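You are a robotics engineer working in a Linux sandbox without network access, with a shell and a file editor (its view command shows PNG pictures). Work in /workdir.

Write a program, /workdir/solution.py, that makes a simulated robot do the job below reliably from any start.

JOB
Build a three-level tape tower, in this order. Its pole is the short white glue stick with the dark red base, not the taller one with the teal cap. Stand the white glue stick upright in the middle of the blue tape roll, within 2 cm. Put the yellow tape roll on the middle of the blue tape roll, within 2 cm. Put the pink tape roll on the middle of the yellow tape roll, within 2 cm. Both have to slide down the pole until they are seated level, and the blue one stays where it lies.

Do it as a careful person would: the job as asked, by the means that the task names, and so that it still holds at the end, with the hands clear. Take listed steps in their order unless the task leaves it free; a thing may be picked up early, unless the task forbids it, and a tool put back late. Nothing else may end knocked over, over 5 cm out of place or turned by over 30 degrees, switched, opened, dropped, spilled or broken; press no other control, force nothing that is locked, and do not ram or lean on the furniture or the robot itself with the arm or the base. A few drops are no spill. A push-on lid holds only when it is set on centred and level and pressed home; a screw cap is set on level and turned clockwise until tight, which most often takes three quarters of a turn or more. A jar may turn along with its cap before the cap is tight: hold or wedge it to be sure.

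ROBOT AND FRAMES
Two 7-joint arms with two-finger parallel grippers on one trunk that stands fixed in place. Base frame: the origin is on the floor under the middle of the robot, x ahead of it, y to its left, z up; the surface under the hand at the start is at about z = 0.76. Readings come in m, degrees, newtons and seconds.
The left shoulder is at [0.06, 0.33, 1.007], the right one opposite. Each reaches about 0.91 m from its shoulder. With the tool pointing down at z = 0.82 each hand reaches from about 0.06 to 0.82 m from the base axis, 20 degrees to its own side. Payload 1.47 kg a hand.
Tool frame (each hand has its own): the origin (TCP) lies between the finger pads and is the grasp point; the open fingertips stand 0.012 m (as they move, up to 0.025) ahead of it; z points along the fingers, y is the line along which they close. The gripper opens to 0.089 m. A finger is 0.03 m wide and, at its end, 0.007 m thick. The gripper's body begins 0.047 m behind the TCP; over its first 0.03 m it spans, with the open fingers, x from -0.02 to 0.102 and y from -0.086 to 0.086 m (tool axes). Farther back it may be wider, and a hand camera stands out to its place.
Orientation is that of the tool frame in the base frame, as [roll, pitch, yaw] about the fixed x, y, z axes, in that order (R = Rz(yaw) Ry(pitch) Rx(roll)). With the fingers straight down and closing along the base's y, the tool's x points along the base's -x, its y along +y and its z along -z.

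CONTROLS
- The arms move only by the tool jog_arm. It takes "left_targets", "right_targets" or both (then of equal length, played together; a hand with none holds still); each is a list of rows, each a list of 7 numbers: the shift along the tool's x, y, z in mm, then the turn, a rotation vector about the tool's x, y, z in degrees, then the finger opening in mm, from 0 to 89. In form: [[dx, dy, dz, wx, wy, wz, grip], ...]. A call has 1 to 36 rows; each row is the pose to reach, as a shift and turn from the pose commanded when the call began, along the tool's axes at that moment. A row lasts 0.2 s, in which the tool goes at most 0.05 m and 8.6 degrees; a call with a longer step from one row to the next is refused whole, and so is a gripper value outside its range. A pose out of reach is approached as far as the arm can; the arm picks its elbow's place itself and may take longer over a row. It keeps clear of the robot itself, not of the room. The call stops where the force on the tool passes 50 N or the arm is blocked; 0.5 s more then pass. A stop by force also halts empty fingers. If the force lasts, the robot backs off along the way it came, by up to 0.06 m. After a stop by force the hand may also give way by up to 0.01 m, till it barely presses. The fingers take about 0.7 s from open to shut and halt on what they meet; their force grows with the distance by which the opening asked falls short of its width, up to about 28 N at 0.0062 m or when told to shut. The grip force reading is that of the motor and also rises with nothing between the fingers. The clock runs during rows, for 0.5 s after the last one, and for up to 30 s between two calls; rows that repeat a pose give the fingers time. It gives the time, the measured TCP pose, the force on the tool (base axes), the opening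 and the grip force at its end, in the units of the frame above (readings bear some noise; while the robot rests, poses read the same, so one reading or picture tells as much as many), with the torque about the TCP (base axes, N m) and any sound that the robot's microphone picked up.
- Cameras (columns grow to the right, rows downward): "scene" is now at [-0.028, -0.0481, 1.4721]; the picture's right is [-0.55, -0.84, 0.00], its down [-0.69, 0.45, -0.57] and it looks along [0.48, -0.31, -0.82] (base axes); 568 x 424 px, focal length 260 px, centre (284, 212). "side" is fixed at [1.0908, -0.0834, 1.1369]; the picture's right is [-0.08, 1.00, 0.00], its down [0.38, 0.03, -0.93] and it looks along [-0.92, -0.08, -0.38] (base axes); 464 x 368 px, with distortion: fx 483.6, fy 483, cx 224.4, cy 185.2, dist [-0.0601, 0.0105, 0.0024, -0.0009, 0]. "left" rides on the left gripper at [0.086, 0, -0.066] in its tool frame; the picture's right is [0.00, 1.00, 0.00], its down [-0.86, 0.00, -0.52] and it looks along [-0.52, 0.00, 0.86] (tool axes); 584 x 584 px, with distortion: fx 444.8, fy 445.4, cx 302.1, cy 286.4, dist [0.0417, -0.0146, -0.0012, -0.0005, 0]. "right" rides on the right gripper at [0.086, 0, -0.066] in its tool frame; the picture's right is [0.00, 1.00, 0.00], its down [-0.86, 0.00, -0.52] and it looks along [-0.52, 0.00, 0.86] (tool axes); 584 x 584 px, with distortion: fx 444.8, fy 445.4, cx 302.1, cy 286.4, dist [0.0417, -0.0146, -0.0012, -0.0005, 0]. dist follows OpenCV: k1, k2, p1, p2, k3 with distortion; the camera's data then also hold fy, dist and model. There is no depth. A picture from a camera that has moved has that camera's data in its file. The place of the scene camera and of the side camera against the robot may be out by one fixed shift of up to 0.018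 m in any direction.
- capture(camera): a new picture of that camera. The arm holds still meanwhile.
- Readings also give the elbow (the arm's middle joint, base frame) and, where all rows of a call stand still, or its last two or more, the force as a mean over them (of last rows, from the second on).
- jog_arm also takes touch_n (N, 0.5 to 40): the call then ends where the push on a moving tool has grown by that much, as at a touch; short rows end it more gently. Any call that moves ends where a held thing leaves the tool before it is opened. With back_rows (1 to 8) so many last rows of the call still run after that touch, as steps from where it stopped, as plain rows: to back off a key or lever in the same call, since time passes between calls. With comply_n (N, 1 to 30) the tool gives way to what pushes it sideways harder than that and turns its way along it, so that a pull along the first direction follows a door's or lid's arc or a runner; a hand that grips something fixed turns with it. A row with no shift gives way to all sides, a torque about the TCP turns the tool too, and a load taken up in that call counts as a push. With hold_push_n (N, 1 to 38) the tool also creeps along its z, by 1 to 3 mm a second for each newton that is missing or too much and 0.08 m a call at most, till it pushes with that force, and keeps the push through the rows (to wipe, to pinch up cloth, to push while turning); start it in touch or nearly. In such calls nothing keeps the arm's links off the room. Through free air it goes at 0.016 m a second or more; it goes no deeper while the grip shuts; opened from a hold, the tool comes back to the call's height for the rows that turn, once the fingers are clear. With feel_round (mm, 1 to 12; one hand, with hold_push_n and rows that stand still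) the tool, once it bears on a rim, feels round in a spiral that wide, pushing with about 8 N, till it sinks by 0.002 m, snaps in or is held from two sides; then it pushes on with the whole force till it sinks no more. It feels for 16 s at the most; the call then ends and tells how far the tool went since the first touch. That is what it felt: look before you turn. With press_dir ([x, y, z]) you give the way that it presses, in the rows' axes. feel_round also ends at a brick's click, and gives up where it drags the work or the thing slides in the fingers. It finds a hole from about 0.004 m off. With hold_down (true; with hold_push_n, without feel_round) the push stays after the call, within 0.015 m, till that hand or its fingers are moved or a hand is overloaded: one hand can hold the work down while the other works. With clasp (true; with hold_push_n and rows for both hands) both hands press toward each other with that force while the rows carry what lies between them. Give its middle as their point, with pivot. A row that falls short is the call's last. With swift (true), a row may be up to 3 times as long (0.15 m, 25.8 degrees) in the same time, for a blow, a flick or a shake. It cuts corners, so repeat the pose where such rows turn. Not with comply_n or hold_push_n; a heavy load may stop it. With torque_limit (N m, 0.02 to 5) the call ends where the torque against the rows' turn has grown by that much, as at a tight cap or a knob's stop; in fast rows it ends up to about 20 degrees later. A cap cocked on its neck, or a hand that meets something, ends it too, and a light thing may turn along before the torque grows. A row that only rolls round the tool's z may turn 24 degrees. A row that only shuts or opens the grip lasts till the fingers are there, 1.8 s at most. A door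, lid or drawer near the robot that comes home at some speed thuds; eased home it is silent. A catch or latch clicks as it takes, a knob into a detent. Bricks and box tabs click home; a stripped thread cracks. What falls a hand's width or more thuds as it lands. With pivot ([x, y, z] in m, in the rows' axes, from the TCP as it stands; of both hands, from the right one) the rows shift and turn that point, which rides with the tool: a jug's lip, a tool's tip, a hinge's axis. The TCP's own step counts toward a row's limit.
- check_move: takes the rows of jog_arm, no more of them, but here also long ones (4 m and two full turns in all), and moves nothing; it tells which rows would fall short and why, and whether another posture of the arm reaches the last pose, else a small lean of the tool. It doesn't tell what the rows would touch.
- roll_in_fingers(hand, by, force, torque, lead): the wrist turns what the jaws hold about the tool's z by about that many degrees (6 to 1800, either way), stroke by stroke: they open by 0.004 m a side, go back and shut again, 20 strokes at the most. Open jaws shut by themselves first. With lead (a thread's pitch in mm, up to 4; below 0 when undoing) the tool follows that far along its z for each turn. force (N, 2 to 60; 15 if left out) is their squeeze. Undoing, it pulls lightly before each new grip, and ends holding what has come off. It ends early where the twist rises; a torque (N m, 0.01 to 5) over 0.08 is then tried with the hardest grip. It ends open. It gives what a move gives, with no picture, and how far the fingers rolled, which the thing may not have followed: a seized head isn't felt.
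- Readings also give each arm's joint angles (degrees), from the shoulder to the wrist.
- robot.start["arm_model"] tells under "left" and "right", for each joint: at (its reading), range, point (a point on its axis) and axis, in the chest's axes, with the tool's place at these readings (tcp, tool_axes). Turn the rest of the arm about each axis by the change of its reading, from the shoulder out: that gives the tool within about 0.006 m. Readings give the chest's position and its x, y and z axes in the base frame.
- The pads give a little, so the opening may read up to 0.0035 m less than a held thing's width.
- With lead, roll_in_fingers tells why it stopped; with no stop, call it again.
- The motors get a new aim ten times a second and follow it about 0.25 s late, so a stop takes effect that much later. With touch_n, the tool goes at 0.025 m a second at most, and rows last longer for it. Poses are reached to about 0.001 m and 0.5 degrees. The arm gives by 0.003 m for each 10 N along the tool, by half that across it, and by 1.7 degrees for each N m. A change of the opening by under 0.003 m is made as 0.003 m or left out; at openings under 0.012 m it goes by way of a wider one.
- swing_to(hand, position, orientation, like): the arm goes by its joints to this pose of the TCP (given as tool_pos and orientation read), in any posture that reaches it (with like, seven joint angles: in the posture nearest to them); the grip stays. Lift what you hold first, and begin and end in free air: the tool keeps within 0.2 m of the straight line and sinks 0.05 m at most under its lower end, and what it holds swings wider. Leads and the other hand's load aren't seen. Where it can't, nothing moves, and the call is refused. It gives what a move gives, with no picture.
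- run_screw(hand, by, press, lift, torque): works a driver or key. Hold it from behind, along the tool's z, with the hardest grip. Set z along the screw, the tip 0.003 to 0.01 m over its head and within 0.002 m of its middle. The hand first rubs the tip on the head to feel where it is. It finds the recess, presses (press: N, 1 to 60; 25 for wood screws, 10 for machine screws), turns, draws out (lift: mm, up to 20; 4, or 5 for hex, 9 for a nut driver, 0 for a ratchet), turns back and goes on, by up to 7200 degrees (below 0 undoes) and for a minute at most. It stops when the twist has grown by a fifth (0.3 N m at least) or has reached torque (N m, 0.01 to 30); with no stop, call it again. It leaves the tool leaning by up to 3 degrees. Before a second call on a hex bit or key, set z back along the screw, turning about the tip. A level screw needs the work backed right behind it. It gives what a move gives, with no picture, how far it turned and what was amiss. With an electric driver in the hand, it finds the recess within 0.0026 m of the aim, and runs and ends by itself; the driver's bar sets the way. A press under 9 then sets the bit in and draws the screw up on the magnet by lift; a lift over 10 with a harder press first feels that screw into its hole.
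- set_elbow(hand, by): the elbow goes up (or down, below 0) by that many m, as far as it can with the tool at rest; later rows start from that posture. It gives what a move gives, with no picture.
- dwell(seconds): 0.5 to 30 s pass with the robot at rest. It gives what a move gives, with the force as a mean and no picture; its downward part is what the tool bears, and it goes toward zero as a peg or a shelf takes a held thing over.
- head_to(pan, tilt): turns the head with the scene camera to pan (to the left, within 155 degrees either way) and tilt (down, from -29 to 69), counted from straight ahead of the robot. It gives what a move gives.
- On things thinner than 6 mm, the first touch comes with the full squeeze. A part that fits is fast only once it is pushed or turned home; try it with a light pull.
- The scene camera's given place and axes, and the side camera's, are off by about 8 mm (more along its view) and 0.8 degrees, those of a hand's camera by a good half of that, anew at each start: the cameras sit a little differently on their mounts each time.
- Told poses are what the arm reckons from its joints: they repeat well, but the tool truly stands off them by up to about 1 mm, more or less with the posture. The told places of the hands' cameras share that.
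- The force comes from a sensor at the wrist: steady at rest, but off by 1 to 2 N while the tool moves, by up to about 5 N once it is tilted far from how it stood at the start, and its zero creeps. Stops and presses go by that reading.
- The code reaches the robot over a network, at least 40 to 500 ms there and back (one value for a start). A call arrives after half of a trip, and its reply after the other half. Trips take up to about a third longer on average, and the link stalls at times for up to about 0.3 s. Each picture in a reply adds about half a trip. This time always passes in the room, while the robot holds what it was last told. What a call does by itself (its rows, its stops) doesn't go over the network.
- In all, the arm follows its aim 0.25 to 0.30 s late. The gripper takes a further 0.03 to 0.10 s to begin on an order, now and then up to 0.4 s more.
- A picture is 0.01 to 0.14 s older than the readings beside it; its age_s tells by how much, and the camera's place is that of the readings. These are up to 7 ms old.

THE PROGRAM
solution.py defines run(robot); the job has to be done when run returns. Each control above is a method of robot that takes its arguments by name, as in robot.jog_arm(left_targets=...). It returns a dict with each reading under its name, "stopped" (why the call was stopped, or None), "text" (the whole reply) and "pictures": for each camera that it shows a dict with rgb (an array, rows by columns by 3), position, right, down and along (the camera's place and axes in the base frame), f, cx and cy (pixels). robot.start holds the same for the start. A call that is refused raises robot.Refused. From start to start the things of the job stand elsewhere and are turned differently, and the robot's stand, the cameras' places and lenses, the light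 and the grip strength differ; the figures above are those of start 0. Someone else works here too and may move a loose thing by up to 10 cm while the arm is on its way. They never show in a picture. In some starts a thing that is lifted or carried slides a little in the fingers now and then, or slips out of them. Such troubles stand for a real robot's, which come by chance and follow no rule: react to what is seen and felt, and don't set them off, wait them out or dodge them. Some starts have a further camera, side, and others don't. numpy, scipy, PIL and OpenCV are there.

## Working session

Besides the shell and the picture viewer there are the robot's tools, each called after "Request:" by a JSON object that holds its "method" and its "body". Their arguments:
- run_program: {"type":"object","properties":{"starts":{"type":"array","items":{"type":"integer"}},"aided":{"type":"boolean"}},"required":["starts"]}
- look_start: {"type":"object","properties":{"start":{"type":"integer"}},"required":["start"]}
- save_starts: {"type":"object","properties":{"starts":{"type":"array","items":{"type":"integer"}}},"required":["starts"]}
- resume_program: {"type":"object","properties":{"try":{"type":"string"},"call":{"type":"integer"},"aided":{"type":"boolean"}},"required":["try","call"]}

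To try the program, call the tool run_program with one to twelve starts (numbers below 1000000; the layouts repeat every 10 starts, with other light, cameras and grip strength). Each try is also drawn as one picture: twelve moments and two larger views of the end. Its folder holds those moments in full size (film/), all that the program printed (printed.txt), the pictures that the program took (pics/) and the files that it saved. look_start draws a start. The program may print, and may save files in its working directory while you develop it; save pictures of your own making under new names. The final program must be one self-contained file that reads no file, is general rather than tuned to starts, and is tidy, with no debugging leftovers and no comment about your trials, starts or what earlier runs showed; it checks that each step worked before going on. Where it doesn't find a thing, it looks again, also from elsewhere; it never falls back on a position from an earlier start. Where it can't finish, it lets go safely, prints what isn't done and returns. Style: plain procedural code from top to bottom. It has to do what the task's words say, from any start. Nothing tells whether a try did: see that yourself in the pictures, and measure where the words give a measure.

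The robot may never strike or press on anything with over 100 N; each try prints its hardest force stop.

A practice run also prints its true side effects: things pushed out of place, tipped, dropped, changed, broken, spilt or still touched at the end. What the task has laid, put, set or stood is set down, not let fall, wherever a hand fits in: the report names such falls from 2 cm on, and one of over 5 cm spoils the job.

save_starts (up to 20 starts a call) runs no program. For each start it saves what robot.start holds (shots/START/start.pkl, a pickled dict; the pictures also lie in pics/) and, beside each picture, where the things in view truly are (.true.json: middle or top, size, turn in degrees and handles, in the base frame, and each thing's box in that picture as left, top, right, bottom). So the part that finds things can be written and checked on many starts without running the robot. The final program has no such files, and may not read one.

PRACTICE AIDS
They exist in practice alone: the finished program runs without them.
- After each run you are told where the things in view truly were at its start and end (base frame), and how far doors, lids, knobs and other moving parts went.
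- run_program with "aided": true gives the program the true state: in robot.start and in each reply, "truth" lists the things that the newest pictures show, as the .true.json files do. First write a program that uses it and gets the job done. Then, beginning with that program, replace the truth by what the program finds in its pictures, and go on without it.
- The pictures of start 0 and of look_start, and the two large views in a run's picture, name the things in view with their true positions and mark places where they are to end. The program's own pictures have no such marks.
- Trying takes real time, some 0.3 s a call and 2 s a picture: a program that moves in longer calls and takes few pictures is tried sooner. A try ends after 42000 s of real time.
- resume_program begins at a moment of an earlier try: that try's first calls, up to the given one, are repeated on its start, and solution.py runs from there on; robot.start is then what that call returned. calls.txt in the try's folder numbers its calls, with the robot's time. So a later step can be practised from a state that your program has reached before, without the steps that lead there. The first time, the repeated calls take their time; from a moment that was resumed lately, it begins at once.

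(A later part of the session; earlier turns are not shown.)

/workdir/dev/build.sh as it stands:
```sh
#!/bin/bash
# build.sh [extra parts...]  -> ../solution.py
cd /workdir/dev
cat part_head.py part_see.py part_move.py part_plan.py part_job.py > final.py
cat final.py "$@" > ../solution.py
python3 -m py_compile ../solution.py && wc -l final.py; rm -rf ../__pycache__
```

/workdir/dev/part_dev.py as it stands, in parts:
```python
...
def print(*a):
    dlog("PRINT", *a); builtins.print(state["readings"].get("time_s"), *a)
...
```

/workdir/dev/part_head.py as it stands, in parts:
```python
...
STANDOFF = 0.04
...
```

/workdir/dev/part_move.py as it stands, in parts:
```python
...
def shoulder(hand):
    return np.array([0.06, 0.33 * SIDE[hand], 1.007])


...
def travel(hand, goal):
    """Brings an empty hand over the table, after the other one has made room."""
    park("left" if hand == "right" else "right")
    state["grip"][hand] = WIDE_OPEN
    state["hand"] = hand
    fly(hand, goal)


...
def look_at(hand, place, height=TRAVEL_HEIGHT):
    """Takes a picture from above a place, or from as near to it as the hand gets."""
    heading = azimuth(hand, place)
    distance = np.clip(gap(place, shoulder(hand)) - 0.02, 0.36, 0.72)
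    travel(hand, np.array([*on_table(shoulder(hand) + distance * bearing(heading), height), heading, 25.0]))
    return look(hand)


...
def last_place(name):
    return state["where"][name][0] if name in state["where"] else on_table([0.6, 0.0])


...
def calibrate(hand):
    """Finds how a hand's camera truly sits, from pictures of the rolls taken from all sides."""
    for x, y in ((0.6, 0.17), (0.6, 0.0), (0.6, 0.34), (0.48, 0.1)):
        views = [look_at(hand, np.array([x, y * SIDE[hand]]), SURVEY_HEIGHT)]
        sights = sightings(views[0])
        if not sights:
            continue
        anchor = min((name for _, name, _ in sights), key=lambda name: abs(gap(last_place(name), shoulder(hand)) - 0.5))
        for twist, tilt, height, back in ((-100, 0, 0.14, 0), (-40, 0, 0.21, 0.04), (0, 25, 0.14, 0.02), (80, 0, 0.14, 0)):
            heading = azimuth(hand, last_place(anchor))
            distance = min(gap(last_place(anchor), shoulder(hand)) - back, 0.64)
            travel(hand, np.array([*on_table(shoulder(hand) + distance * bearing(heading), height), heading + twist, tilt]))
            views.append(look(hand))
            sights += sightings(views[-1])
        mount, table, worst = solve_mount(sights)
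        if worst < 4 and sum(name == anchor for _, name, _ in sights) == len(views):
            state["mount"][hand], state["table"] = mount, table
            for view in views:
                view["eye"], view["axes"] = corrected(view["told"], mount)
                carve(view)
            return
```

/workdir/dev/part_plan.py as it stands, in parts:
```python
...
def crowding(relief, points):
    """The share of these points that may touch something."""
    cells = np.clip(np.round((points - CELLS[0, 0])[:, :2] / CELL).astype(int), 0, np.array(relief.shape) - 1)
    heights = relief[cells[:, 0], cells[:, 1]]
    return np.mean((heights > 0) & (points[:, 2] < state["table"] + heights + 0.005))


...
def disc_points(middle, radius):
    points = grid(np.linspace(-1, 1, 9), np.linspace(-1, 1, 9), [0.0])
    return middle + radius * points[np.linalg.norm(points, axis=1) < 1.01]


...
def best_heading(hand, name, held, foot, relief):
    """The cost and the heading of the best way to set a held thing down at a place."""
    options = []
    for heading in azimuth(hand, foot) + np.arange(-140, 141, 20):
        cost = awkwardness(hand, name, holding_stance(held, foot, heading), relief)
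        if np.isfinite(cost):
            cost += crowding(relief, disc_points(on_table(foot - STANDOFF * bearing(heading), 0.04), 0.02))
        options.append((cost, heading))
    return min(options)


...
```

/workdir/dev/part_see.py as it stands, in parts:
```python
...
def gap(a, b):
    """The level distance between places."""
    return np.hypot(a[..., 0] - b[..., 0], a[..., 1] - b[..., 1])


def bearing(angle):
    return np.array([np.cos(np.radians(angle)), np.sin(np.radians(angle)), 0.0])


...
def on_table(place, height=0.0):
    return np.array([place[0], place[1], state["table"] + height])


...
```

```bash
cd /workdir && cut -c1-230 runs/007_start7/detail.txt | grep -v "where" | sed -e 's/ F \[.*\]  *$//' | head -150
```

```text
  #1 5.0 r n21 [ 0.4157 -0.3426  1.0142] [-180    0   31] j [ -3 -24   1 132   1  71 -34] o 0.0889
  #2 7.5 r n8 [ 0.4004 -0.46    1.0004] [180   0 -21] j [-18 -22  -3 133  -1  68   1] o 0.0889
  #3 12.6 l n21 [0.53   0.2291 1.061 ] [180 -19  35] j [-13 -11  29 116 -10  62  54] o 0.0889
  #4 15.1 l n8 [0.5807 0.1759 1.0597] [-180  -25  -17] j [ -6  -6  22 117   4  44  -3] o 0.0889
 #5 pic 0 calibrate>look_at [('stick', [0.615, 0.185, 0.797], 0), ('yellow', [0.459, 0.317, 0.767], 0), ('blue', [0.502, 0.169, 0.767], 0), ('pink', [0.432, -0.014, 0.767], 0), ('green', [0.538, 0.27, 0.767], 0)]
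* note_things [] -> ['stick', 'blue', 'yellow', 'green'] 0.2s
  #6 19.7 l n14 [0.539  0.268  0.8994] [ 180    0 -107] j [ -8   7  15 120  -2  53 -98] o 0.0889
 #7 pic 1 calibrate [('stick', [0.615, 0.185, 0.797], 0), ('yellow', [0.459, 0.317, 0.767], 0), ('blue', [0.502, 0.169, 0.767], 0), ('pink', [0.432, -0.014, 0.767], 0), ('green', [0.538, 0.27, 0.767], 0)]
* note_things [] -> ['yellow', 'green'] 0.1s
  #8 23.4 l n9 [0.4956 0.2728 0.9711] [-180    0  -47] j [ -7  -6  14 123   2  63 -41] o 0.0889
 #9 pic 2 calibrate [('stick', [0.615, 0.185, 0.797], 0), ('yellow', [0.459, 0.317, 0.767], 0), ('blue', [0.502, 0.169, 0.767], 0), ('pink', [0.432, -0.014, 0.767], 0), ('green', [0.538, 0.27, 0.767], 0)]
* note_things [] -> ['blue', 'yellow', 'green'] 0.1s
  #10 26.9 l n8 [0.5192 0.2686 0.8992] [-180  -25   -8] j [-10  -8  19 148   8  16  -6] o 0.0889
 #11 pic 3 calibrate [('stick', [0.615, 0.185, 0.797], 0), ('yellow', [0.459, 0.317, 0.767], 0), ('blue', [0.502, 0.169, 0.767], 0), ('pink', [0.432, -0.014, 0.767], 0), ('green', [0.538, 0.27, 0.767], 0)]
* note_things [] -> ['stick', 'blue', 'yellow', 'green'] 0.1s
  #12 31.3 l n13 [0.5401 0.2688 0.8999] [-180    0   73] j [-18   8  26 120  -4  53  83] o 0.0889
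 #13 pic 4 calibrate [('stick', [0.615, 0.185, 0.797], 0), ('yellow', [0.459, 0.317, 0.767], 0), ('blue', [0.502, 0.169, 0.767], 0), ('pink', [0.432, -0.014, 0.767], 0), ('green', [0.538, 0.27, 0.767], 0)]
* note_things [] -> ['blue', 'yellow', 'pink', 'green'] 0.2s
* solve_mount [] -> [[-0.0005, 0.0028, 0.0065, 0.0015, 0.006, -0.0008], np.float64(0.7606), np.float64(1.5169)] 0.1s
  #14 35.2 l n10 [0.3987 0.46   0.9997] [180   0  21] j [-31 -22   8 133   4  69  -3] o 0.0889
  #15 38.7 r n13 [ 0.5818 -0.1763  1.0601] [180 -25  17] j [  1  -6  15 116   2  44  -2] o 0.0889
 #16 pic 5 calibrate>look_at [('stick', [0.615, 0.185, 0.797], 0), ('yellow', [0.459, 0.317, 0.767], 0), ('blue', [0.502, 0.169, 0.767], 0), ('pink', [0.432, -0.014, 0.767], 0), ('green', [0.538, 0.27, 0.767], 0)]
* note_things [] -> ['pink'] 0.2s
  #17 41.7 r n7 [ 0.5832 -0.0098  1.0613] [-180  -25   31] j [ 10   8  23 102  -4  46   3] o 0.0889
 #18 pic 6 calibrate>look_at [('stick', [0.615, 0.185, 0.797], 0), ('yellow', [0.459, 0.317, 0.767], 0), ('blue', [0.502, 0.169, 0.767], 0), ('pink', [0.432, -0.014, 0.767], 0), ('green', [0.538, 0.27, 0.767], 0)]
* note_things [] -> ['stick', 'blue', 'pink'] 0.2s
  #19 46.3 r n14 [ 0.4361 -0.0137  0.8998] [180   0 -60] j [ 22   9  19 118  -4  53 102] o 0.0889
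 #20 pic 7 calibrate [('stick', [0.615, 0.185, 0.797], 0), ('yellow', [0.459, 0.317, 0.767], 0), ('blue', [0.502, 0.169, 0.767], 0), ('pink', [0.432, -0.014, 0.767], 0), ('green', [0.538, 0.27, 0.767], 0)]
* note_things [] -> ['blue', 'pink'] 0.1s
  #21 50.0 r n10 [ 0.4008 -0.0389  0.9711] [-180    0    0] j [ 20  -4  20 121   2  63  39] o 0.0889
 #22 pic 8 calibrate [('stick', [0.615, 0.185, 0.797], 0), ('yellow', [0.459, 0.317, 0.767], 0), ('blue', [0.502, 0.169, 0.767], 0), ('pink', [0.432, -0.014, 0.767], 0), ('green', [0.538, 0.27, 0.767], 0)]
* note_things [] -> ['pink'] 0.0s
  #23 53.2 r n8 [ 0.4139 -0.0296  0.9005] [180 -25  41] j [ 26  -8  15 148   5  16  -4] o 0.0889
 #24 pic 9 calibrate [('stick', [0.615, 0.185, 0.797], 0), ('yellow', [0.459, 0.317, 0.767], 0), ('blue', [0.502, 0.169, 0.767], 0), ('pink', [0.432, -0.014, 0.767], 0), ('green', [0.538, 0.27, 0.767], 0)]
* note_things [] -> ['pink'] 0.0s
  #25 57.4 r n13 [ 0.4315 -0.014   0.9004] [180   0 121] j [ 31   8   9 120  -1  53 -79] o 0.0889
 #26 pic 10 calibrate [('stick', [0.615, 0.185, 0.797], 0), ('yellow', [0.459, 0.317, 0.767], 0), ('blue', [0.502, 0.169, 0.767], 0), ('pink', [0.432, -0.014, 0.767], 0), ('green', [0.538, 0.27, 0.767], 0)]
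* note_things [] -> ['pink'] 0.1s
* solve_mount [] -> [[-0.0001, -0.0001, -0.0092, 0.0003, -0.0006, 0.0088], np.float64(0.7597), np.float64(1.2763)] 0.0s
  #27 63.0 r n20 [ 0.3984 -0.4597  1.0016] [180   0 -21] j [ -8 -22 -11 133  -5  69   4] o 0.0889
  #28 66.3 l n12 [0.4797 0.1648 0.9007] [-180  -25  -21] j [ -4 -12  27 150  16  15 -11] o 0.0889
 #29 pic 11 pieces_left>look_at [('stick', [0.615, 0.185, 0.797], 0), ('yellow', [0.459, 0.317, 0.767], 0), ('blue', [0.502, 0.169, 0.767], 0), ('pink', [0.432, -0.014, 0.767], 0), ('green', [0.538, 0.27, 0.767], 0)]
* read_tower [3] -> True 0.0s
  #30 68.8 l n5 [0.5968 0.1848 0.8986] [-180  -25  -16] j [-11   9  25 129 -10  18   7] o 0.0889
 #31 pic 12 transfer>locate>look_at [('stick', [0.615, 0.185, 0.797], 0), ('yellow', [0.459, 0.317, 0.767], 0), ('blue', [0.502, 0.169, 0.767], 0), ('pink', [0.432, -0.014, 0.767], 0), ('green', [0.538, 0.27, 0.767], 0)]
* note_things [] -> ['stick', 'green'] 0.1s
* plan ['stick'] -> ['left', [0.6144, 0.1855, 0.8191, -14.6093, 0.0], None] 0.0s
  #32 71.5 l n5 [0.6142 0.1857 0.9003] [180   0 -15] j [ -8  25  27  98 -12  60   8] o 0.0889
  #33 73.1 l n3 [0.6142 0.1854 0.879 ] [180   0 -14] j [ -8  27  26  99 -13  58   9] o 0.0489
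 #34 pic 13 transfer>take [('stick', [0.615, 0.185, 0.797], 0), ('yellow', [0.459, 0.317, 0.767], 0), ('blue', [0.502, 0.169, 0.767], 0), ('pink', [0.432, -0.014, 0.767], 0), ('green', [0.538, 0.27, 0.767], 0)]
* note_things [] -> ['stick'] 0.1s
  #35 75.0 l n2 [0.6143 0.1854 0.8792] [-180    0  -14] j [ -7  27  26  99 -14  58   9] o 0.0489
  #36 78.8 l n14 [0.6156 0.1863 0.8192] [180   0 -14] j [ -6  32  24 102 -16  50  10] o 0.0489
  #37 80.5 l n2 [0.6155 0.1863 0.8194] [180   0 -14] j [ -6  32  24 102 -16  49  10] o 0.0187
  #38 82.2 l n4 [0.6146 0.1852 0.849 ] [-180    0  -14] j [ -6  29  24 100 -15  54  10] o 0.0187
 #39 pic 14 transfer>stack>see_hold [('stick', [0.614, 0.185, 0.827], 1), ('yellow', [0.459, 0.317, 0.767], 0), ('blue', [0.502, 0.169, 0.767], 0), ('pink', [0.432, -0.014, 0.767], 0), ('green', [0.538, 0.27, 0.767], 0)]
* find_held ['stick'] -> [[-0.0012, -0.0007, 0.0594], [0.0018, 0.0018, -1.0]] 0.2s
  #40 84.7 l n4 [0.5774 0.1846 0.8492] [180   0 -16] j [ -8  23  26 110 -13  50   8] o 0.0187
  #41 86.5 l n4 [0.5396 0.1843 0.8492] [-180    0  -17] j [-10  16  28 119 -10  47   7] o 0.0187
  #42 88.0 l n3 [0.5389 0.1841 0.8692] [-180    0  -17] j [-10  14  28 118  -9  49   6] o 0.0187
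  #43 89.9 l n4 [0.5024 0.1835 0.8687] [-180    0  -19] j [-10   8  29 126  -5  47   3] o 0.0187
  #44 91.6 l n4 [0.4642 0.1823 0.8692] [-180    0  -20] j [-10   0  30 134   0  46   1] o 0.0187
  #45 93.0 l n3 [0.4648 0.182  0.8491] [180   0 -20] j [-10   4  30 135  -2  43   2] o 0.0187
 #46 pic 15 transfer>stack>see_hold [('stick', [0.465, 0.182, 0.827], 1), ('yellow', [0.459, 0.317, 0.767], 0), ('blue', [0.502, 0.169, 0.767], 0), ('pink', [0.432, -0.014, 0.767], 0), ('green', [0.538, 0.27, 0.767], 0)]
* find_held ['stick'] -> [[-0.0013, -0.0006, 0.0599], [-0.0054, 0.0014, -1.0]] 0.2s
* read_tower [1] -> True 0.0s
  #47 95.6 l n4 [0.5032 0.1686 0.8494] [-180    0  -20] j [ -8  11  29 126  -8  45   6] o 0.0187
 #48 pic 16 transfer>stack>see_hold [('stick', [0.503, 0.169, 0.827], 1), ('yellow', [0.459, 0.317, 0.767], 0), ('blue', [0.502, 0.169, 0.767], 0), ('pink', [0.432, -0.014, 0.767], 0), ('green', [0.538, 0.27, 0.767], 0)]
* find_held ['stick'] -> [[-0.0013, -0.0009, 0.06], [-0.0086, 0.0002, -1.0]] 0.2s
  #49 97.8 l n2 [0.5031 0.1688 0.8495] [-180    0  -20] j [ -8  11  29 126  -8  45   6] o 0.0187
  #50 100.0 l n7 [0.5027 0.168  0.8264] [-180    1  -20] j [ -8  14  28 126 -10  42   8] o 0.0187
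  #51 102.9 l n15 [0.5032 0.1678 0.8193] [-180    1  -20] j [ -7  15  28 126 -11  41   8] o 0.0187 F [0.0, 0.0, 0.2] stopped in row 10 (left hand): the force on the tool changed by as much as was asked; the commanded pose now lies
* lower ['left', 'stick'] -> True 5.6s
  #52 104.5 l n2 [0.5024 0.1681 0.8197] [-180    1  -20] j [ -7  15  28 127 -11  41   8] o 0.0387
  #53 106.8 l n7 [0.5026 0.1681 0.8997] [-180    1  -20] j [ -9   6  29 122  -4  53   3] o 0.0387
  #54 108.6 l n5 [0.4829 0.1769 0.8997] [-180  -25  -20] j [ -5 -12  27 150  16  16 -12] o 0.0889
 #55 pic 17 pieces_left>look_at [('stick', [0.502, 0.168, 0.797], 0), ('yellow', [0.459, 0.317, 0.767], 0), ('blue', [0.502, 0.169, 0.767], 0), ('pink', [0.432, -0.014, 0.767], 0), ('green', [0.538, 0.27, 0.767], 0)]
* read_tower [3] -> True 0.0s
  #56 111.7 l n7 [0.4401 0.322  0.899 ] [180 -25  -1] j [-11 -26  16 163  19  18 -13] o 0.0889
 #57 pic 18 transfer>locate>look_at [('stick', [0.502, 0.168, 0.797], 0), ('yellow', [0.459, 0.317, 0.767], 0), ('blue', [0.502, 0.169, 0.767], 0), ('pink', [0.432, -0.014, 0.767], 0), ('green', [0.538, 0.27, 0.767], 0)]
* note_things [] -> ['yellow', 'green'] 0.1s
* plan ['yellow'] -> ['left', [0.4585, 0.3177, 0.7855, -1.7678, 0.0], None] 0.0s
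  #58 114.3 l n5 [0.4582 0.3177 0.8997] [-180    0   -2] j [-20  -9  21 138   4  50  -3] o 0.0889
  #59 116.6 l n7 [0.4584 0.3168 0.8211] [180   0  -2] j [-20   1  21 143  -1  36   0] o 0.0619
 #60 pic 19 transfer>take [('stick', [0.502, 0.168, 0.797], 0), ('yellow', [0.459, 0.317, 0.767], 0), ('blue', [0.502, 0.169, 0.767], 0), ('pink', [0.432, -0.014, 0.767], 0), ('green', [0.538, 0.27, 0.767], 0)]
* note_things [] -> ['yellow'] 0.1s
  #61 118.6 l n2 [0.4578 0.3179 0.82  ] [180   0  -2] j [-20   1  21 143  -1  36   0] o 0.0619
  #62 121.0 l n8 [0.4579 0.3178 0.7853] [180   0  -2] j [-19   7  20 144  -5  30   3] o 0.0619
  #63 123.0 l n2 [0.458  0.3179 0.7855] [180   0  -2] j [-19   7  20 144  -5  30   3] o 0.0416
  #64 125.0 l n5 [0.4583 0.3176 0.8154] [180   0  -2] j [-19   2  21 143  -1  35   1] o 0.0416
 #65 pic 20 transfer>stack>see_hold [('stick', [0.502, 0.168, 0.797], 0), ('yellow', [0.459, 0.318, 0.797], 0), ('blue', [0.502, 0.169, 0.767], 0), ('pink', [0.432, -0.014, 0.767], 0), ('green', [0.538, 0.27, 0.767], 0)]
* find_held ['yellow'] -> [[0.0004, -0.0008, 0.026], [0.0066, 0.0039, -1.0]] 0.2s
  #66 127.5 l n4 [0.4594 0.2832 0.8153] [-180    0   -6] j [-16   3  23 142  -2  35   2] o 0.0416
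  #67 129.2 l n4 [0.4609 0.2497 0.816 ] [180  -1 -11] j [-14   4  25 142  -2  35   2] o 0.0416
  #68 130.9 l n4 [0.4622 0.2159 0.8163] [180   0 -15] j [-11   5  27 139  -4  36   3] o 0.0416
  #69 132.2 l n2 [0.462  0.2164 0.8258] [180   0 -15] j [-12   4  27 139  -3  37   2] o 0.0416
  #70 134.0 l n4 [0.4636 0.1817 0.8257] [-180    0  -20] j [ -9   6  29 136  -6  38   4] o 0.0416
  #71 135.8 l n5 [0.4629 0.1824 0.8747] [180   0 -20] j [ -9  -1  29 134   1  46   0] o 0.0416
 #72 pic 21 transfer>stack>see_hold [('stick', [0.502, 0.168, 0.797], 0), ('yellow', [0.464, 0.182, 0.856], 0), ('blue', [0.502, 0.169, 0.767], 0), ('pink', [0.432, -0.014, 0.767], 0), ('green', [0.538, 0.27, 0.767], 0)]
* find_held ['yellow'] -> [[0.0004, -0.0005, 0.0257], [0.0048, 0.0033, -1.0]] 0.2s
* read_tower [1] -> True 0.0s
  #73 138.4 l n4 [0.5016 0.1692 0.8739] [180   0 -20] j [ -8   8  29 125  -5  48   3] o 0.0416
 #74 pic 22 transfer>stack>see_hold [('stick', [0.502, 0.168, 0.797], 0), ('yellow', [0.503, 0.169, 0.856], 0), ('blue', [0.502, 0.169, 0.767], 0), ('pink', [0.432, -0.014, 0.767], 0), ('green', [0.538, 0.27, 0.767], 0)]
* find_held ['yellow'] -> [[0.0003, -0.0007, 0.0253], [0.0029, 0.0009, -1.0]] 0.2s
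  #75 140.5 l n2 [0.5016 0.1683 0.8741] [180   0 -20] j [ -8   8  29 125  -5  48   4] o 0.0416
  #76 145.2 l n19 [0.5013 0.1687 0.8067] [-180    0  -20] j [-10  17  30 128 -14  38  10] o 0.0416
  #77 147.8 l n15 [0.5019 0.1694 0.8007] [180   0 -20] j [-10  18  30 128 -14  37  10] o 0.0416 F [0.0, 0.0, 0.2] stopped in row 9 (left hand): the force on the tool changed by as much as was asked; the commanded pose now lies on 
* lower ['left', 'yellow'] -> True 9.1s
  #78 149.3 l n2 [0.5019 0.1693 0.8007] [180   0 -20] j [-10  18  30 128 -14  37  10] o 0.0616
  #79 151.8 l n8 [0.5022 0.1683 0.8994] [180   0 -20] j [-13   5  33 123  -4  52   3] o 0.0616
  #80 153.7 l n5 [0.4828 0.1778 0.9002] [-180  -25  -20] j [ -8 -12  30 150  17  16 -12] o 0.0884
 #81 pic 23 pieces_left>look_at [('stick', [0.502, 0.168, 0.797], 0), ('yellow', [0.503, 0.169, 0.782], 0), ('blue', [0.502, 0.169, 0.767], 0), ('pink', [0.432, -0.014, 0.767], 0), ('green', [0.538, 0.27, 0.767], 0)]
* read_tower [3] -> True 0.0s
  #82 156.8 l n8 [ 0.417  -0.0012  0.9005] [180 -25 -43] j [  2  -5  42 143  10  16  -7] o 0.0884
 #83 pic 24 transfer>locate>look_at [('stick', [0.502, 0.168, 0.797], 0), ('yellow', [0.503, 0.169, 0.782], 0), ('blue', [0.502, 0.169, 0.767], 0), ('pink', [0.432, -0.014, 0.767], 0), ('green', [0.538, 0.27, 0.767], 0)]
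* note_things [] -> ['pink'] 0.0s
* plan ['pink'] -> ['left', [0.4316, -0.0132, 0.7855, -2.7219, 0.0], None] 0.1s
  #84 160.1 l n8 [ 0.431  -0.0132  0.8986] [-180    0   -3] j [  0  15  46 115 -14  55  50] o 0.0884
  #85 162.4 l n7 [ 0.4313 -0.0132  0.8212] [180   0  -3] j [  4  24  41 119 -21  45  55] o 0.0624
 #86 pic 25 transfer>take [('stick', [0.502, 0.168, 0.797], 0), ('yellow', [0.503, 0.169, 0.782], 0), ('blue', [0.502, 0.169, 0.767], 0), ('pink', [0.432, -0.014, 0.767], 0), ('green', [0.538, 0.27, 0.767], 0)]
* note_things [] -> ['pink'] 0.0s
  #87 164.3 l n2 [ 0.4312 -0.0133  0.8204] [180   0  -3] j [  4  24  40 119 -22  45  55] o 0.0624
  #88 166.8 l n8 [ 0.4317 -0.0131  0.7847] [-180    0   -3] j [  7  28  37 119 -26  41  58] o 0.0624
  #89 169.2 l n2 [ 0.4318 -0.0131  0.7849] [-180    0   -3] j [  7  28  37 119 -26  41  58] o 0.0416
  #90 171.1 l n5 [ 0.4315 -0.0144  0.8159] [-180    0   -3] j [  5  24  39 118 -22  45  56] o 0.0416
 #91 pic 26 transfer>stack>see_hold [('stick', [0.502, 0.168, 0.797], 0), ('yellow', [0.503, 0.169, 0.782], 0), ('blue', [0.502, 0.169, 0.767], 0), ('pink', [0.432, -0.014, 0.798], 0), ('green', [0.538, 0.27, 0.767], 0)]
* find_held ['pink'] -> [[-0.0003, -0.001, 0.0243], [0.0173, -0.0002, -0.9998]] 0.2s
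  #92 173.5 l n4 [0.4371 0.0261 0.8134] [-180   -1   -6] j [ -2  21  42 124 -22  41  49] o 0.0416
  #93 175.3 l n4 [0.445  0.0636 0.8145] [180  -1 -10] j [ -8  17  43 129 -19  39  39] o 0.0416
  #94 177.1 l n4 [0.4512 0.1035 0.8141] [-180   -1  -13] j [-13  14  43 132 -17  37  29] o 0.0411
  #95 178.4 l n2 [0.4503 0.1037 0.8243] [-180   -1  -13] j [-14  12  44 132 -14  39  28] o 0.0411
  #96 180.1 l n4 [0.4577 0.1429 0.824 ] [180  -1 -16] j [-19  10  44 135 -11  38  17] o 0.0411
  #97 181.8 l n4 [0.4575 0.1423 0.8636] [180  -1 -16] j [-20   3  46 133  -3  44  11] o 0.0411
  #98 183.5 l n4 [0.4643 0.1821 0.8641] [-180   -1  -20] j [-23   0  43 135  -1  43   1] o 0.0411
  #99 184.8 l n2 [0.464  0.181  0.8734] [180  -1 -20] j [-23  -1  43 135   1  45   0] o 0.0411
 #100 pic 27 transfer>stack>see_hold [('stick', [0.502, 0.168, 0.797], 0), ('yellow', [0.503, 0.169, 0.782], 0), ('blue', [0.502, 0.169, 0.767], 0), ('pink', [0.464, 0.181, 0.855], 1), ('green', [0.538, 0.27, 0.767], 0)]
* find_held ['pink'] -> [[-0.0002, -0.0006, 0.025], [0.0077, 0.0013, -1.0]] 0.2s
* read_tower [2] -> True 0.0s
  #101 187.5 l n4 [0.502  0.1688 0.8728] [180   0 -20] j [-21   9  42 125  -8  48   6] o 0.0411
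 #102 pic 28 transfer>stack>see_hold [('stick', [0.502, 0.168, 0.797], 0), ('yellow', [0.503, 0.169, 0.782], 0), ('blue', [0.502, 0.169, 0.767], 0), ('pink', [0.502, 0.169, 0.855], 0), ('green', [0.538, 0.27, 0.767], 0)]
* find_held ['pink'] -> [[-0.0001, -0.0003, 0.0245], [0.0074, -0.0028, -1.0]] 0.2s
  #103 189.5 l n2 [0.5021 0.1688 0.8739] [-180    0  -20] j [-21   9  42 125  -8  48   7] o 0.0411
  #104 193.4 l n15 [0.5015 0.1684 0.8197] [180  -1 -20] j [-21  17  41 128 -17  40  12] o 0.0411
  #105 195.8 l n14 [0.5021 0.1688 0.8154] [180  -1 -20] j [-20  17  41 128 -17  40  13] o 0.0411 F [0.2, 0.0, 0.5] stopped in row 7 (left hand): the force on the tool changed by as much as was asked; the commanded pose now lies on
* lower ['left', 'pink'] -> True 8.6s
  #106 197.2 l n2 [0.5021 0.1688 0.8154] [180  -1 -20] j [-20  17  41 128 -17  40  13] o 0.0611
  #107 199.5 l n7 [0.5016 0.1688 0.8999] [-180   -1  -20] j [-23   6  44 124  -6  52   5] o 0.0611
  #108 201.4 l n5 [0.4844 0.1758 0.8991] [180 -25 -20] j [-17 -13  40 150  24  17 -17] o 0.0889
 #109 pic 29 pieces_left>look_at [('stick', [0.502, 0.168, 0.797], 0), ('yellow', [0.503, 0.169, 0.782], 0), ('blue', [0.502, 0.169, 0.767], 0), ('pink', [0.502, 0.169, 0.797], 0), ('green', [0.538, 0.27, 0.767], 0)]
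* read_tower [3] -> True 0.0s
```

View /workdir/runs/007_start7/film.png

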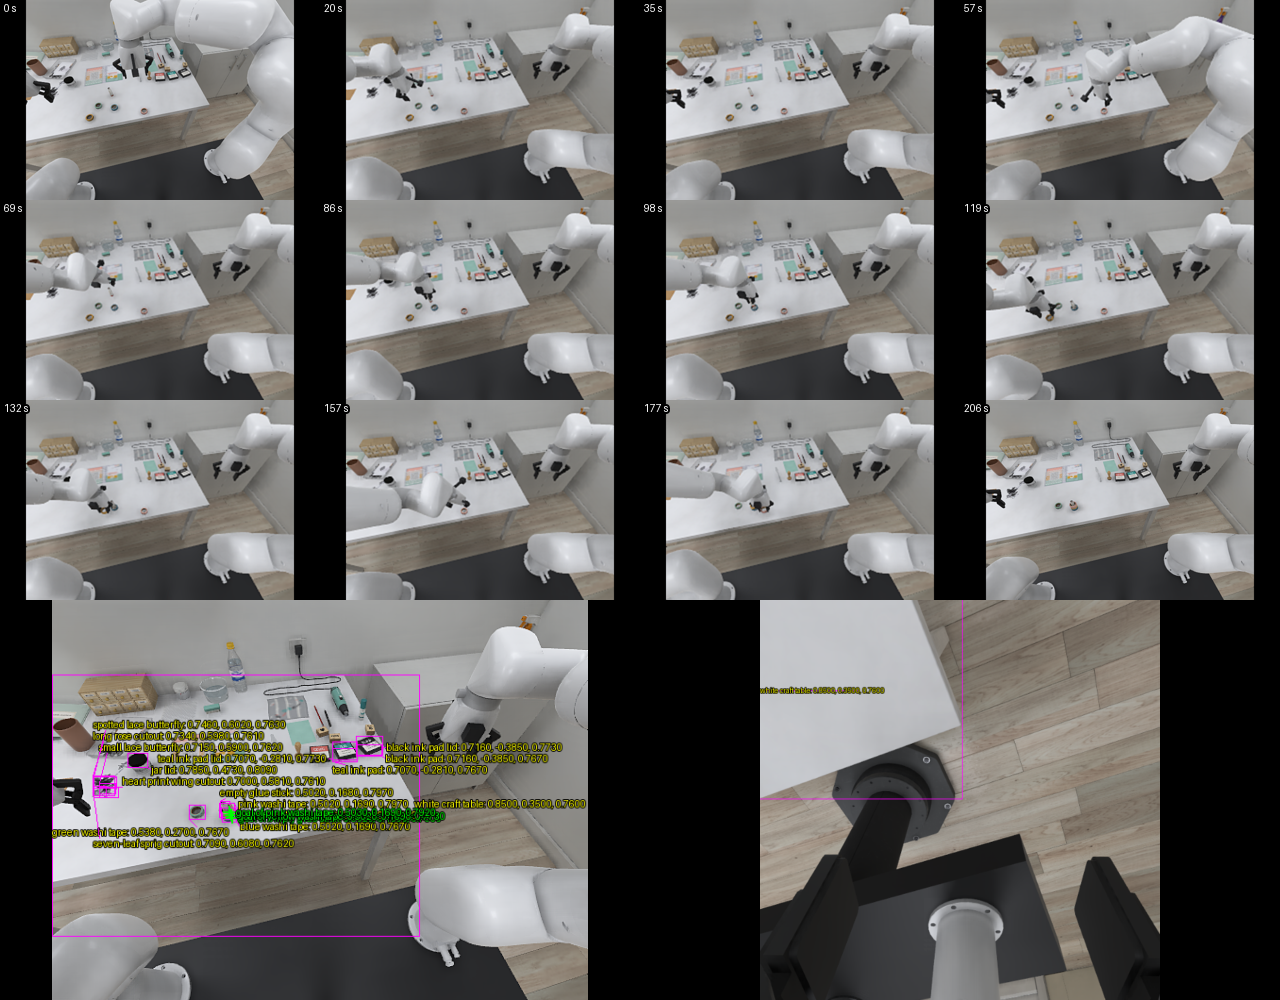

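```bash
cd /workdir/dev && python3 - <<'E'
s=open('part_move.py').read()
s=s.replace('''    distance = np.clip(gap(place, shoulder(hand)) - 0.02, 0.36, 0.72)
    travel(hand, np.array([*on_table(shoulder(hand) + distance * bearing(heading), height), heading, 25.0]))
''','''    distance = np.clip(gap(place, shoulder(hand)) - 0.015, 0.36, 0.72)
    tilt = np.interp(distance, [0.40, 0.55], [12, 25])
    travel(hand, np.array([*on_table(shoulder(hand) + distance * bearing(heading), height), heading, tilt]))
''')
s=s.replace("(0, 25, 0.14, 0.02)","(0, 20, 0.14, 0.01)")
open('part_move.py','w').write(s)
s=open('part_plan.py').read()
s=s.replace('''            cost += crowding(relief, disc_points(on_table(foot - STANDOFF * bearing(heading), 0.04), 0.02))
''','''            before = on_table(foot - STANDOFF * bearing(heading), 0.04)
            detour = gap(before, last_place(name)) - gap(foot, last_place(name))
            cost += crowding(relief, disc_points(before, 0.02)) + 6 * (detour + STANDOFF)
''')
open('part_plan.py','w').write(s)
E
./build.sh part_dev.py
cat > summ.py <<'E'
import sys,glob,re,pickle,numpy as np
for d in sorted(sum([glob.glob(f'/workdir/runs/{a}*') for a in sys.argv[1:]],[]),key=lambda d:(d.split('_')[0],int(d.split('start')[-1]))):
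    try: L=pickle.load(open(d+'/log.pkl','rb'))
    except Exception as e: print(d,e); continue
    T=open(d+'/detail.txt').read().split('\n')
    plans=[re.sub(r".*\['(\w+)'\] -> \['(\w)\w+', \[.*, (\S+), (\S+)\], (.*)\] .*",lambda m:f"{m[1][0]}:{m[2]} h{float(m[3]):.0f} t{float(m[4]):.0f}"+('' if m[5]=='None' else '*'),l) for l in T if l.startswith('* plan')]
    cal=[re.findall(r'float64\(([\d.]+)\)',l) for l in T if l.startswith('* solve_mount')]
    print(d.split('/')[-1],len(L),'pics',plans,'cal',[(c[0],c[1][:3]) for c in cal])
    last={}; 
    for i,e in enumerate(L):
        for t in e['truth'] or []:
            n={'empty glue stick':'stick'}.get(t['name'],t['name'].replace(' washi tape',''))
            if 'centre' not in t or t['centre'] is None: continue
            c=np.array(t['centre'])
            if e['load']==n:
                p,Q=e['pose']; h=(c-p)@Q
                if ('h',n) in last and (np.linalg.norm(h-last['h',n])>.0025 or t['tilt']>5): print('    slide',n,'pic',i,np.round((h-last['h',n])*1000,1),'tilt',t['tilt'])
                last['h',n]=h; last.pop(n,None)
            else:
                last.pop(('h',n),None)
                if n in last and np.linalg.norm(c-last[n])>.004: print('    moved',n,'pic',i,e['tag'],last[n],c,'tilt',t.get('tilt'))
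                last[n]=c
    for l in T:
        if l.startswith('PRINT') and 'tower stands' not in l or 'False' in l and '* lower' in l: print('   ',l)
        if 'stopped' in l and 'changed by as much' not in l or 'thud' in l: print('   ',l[:260])
E
```

```text
860 final.py
```

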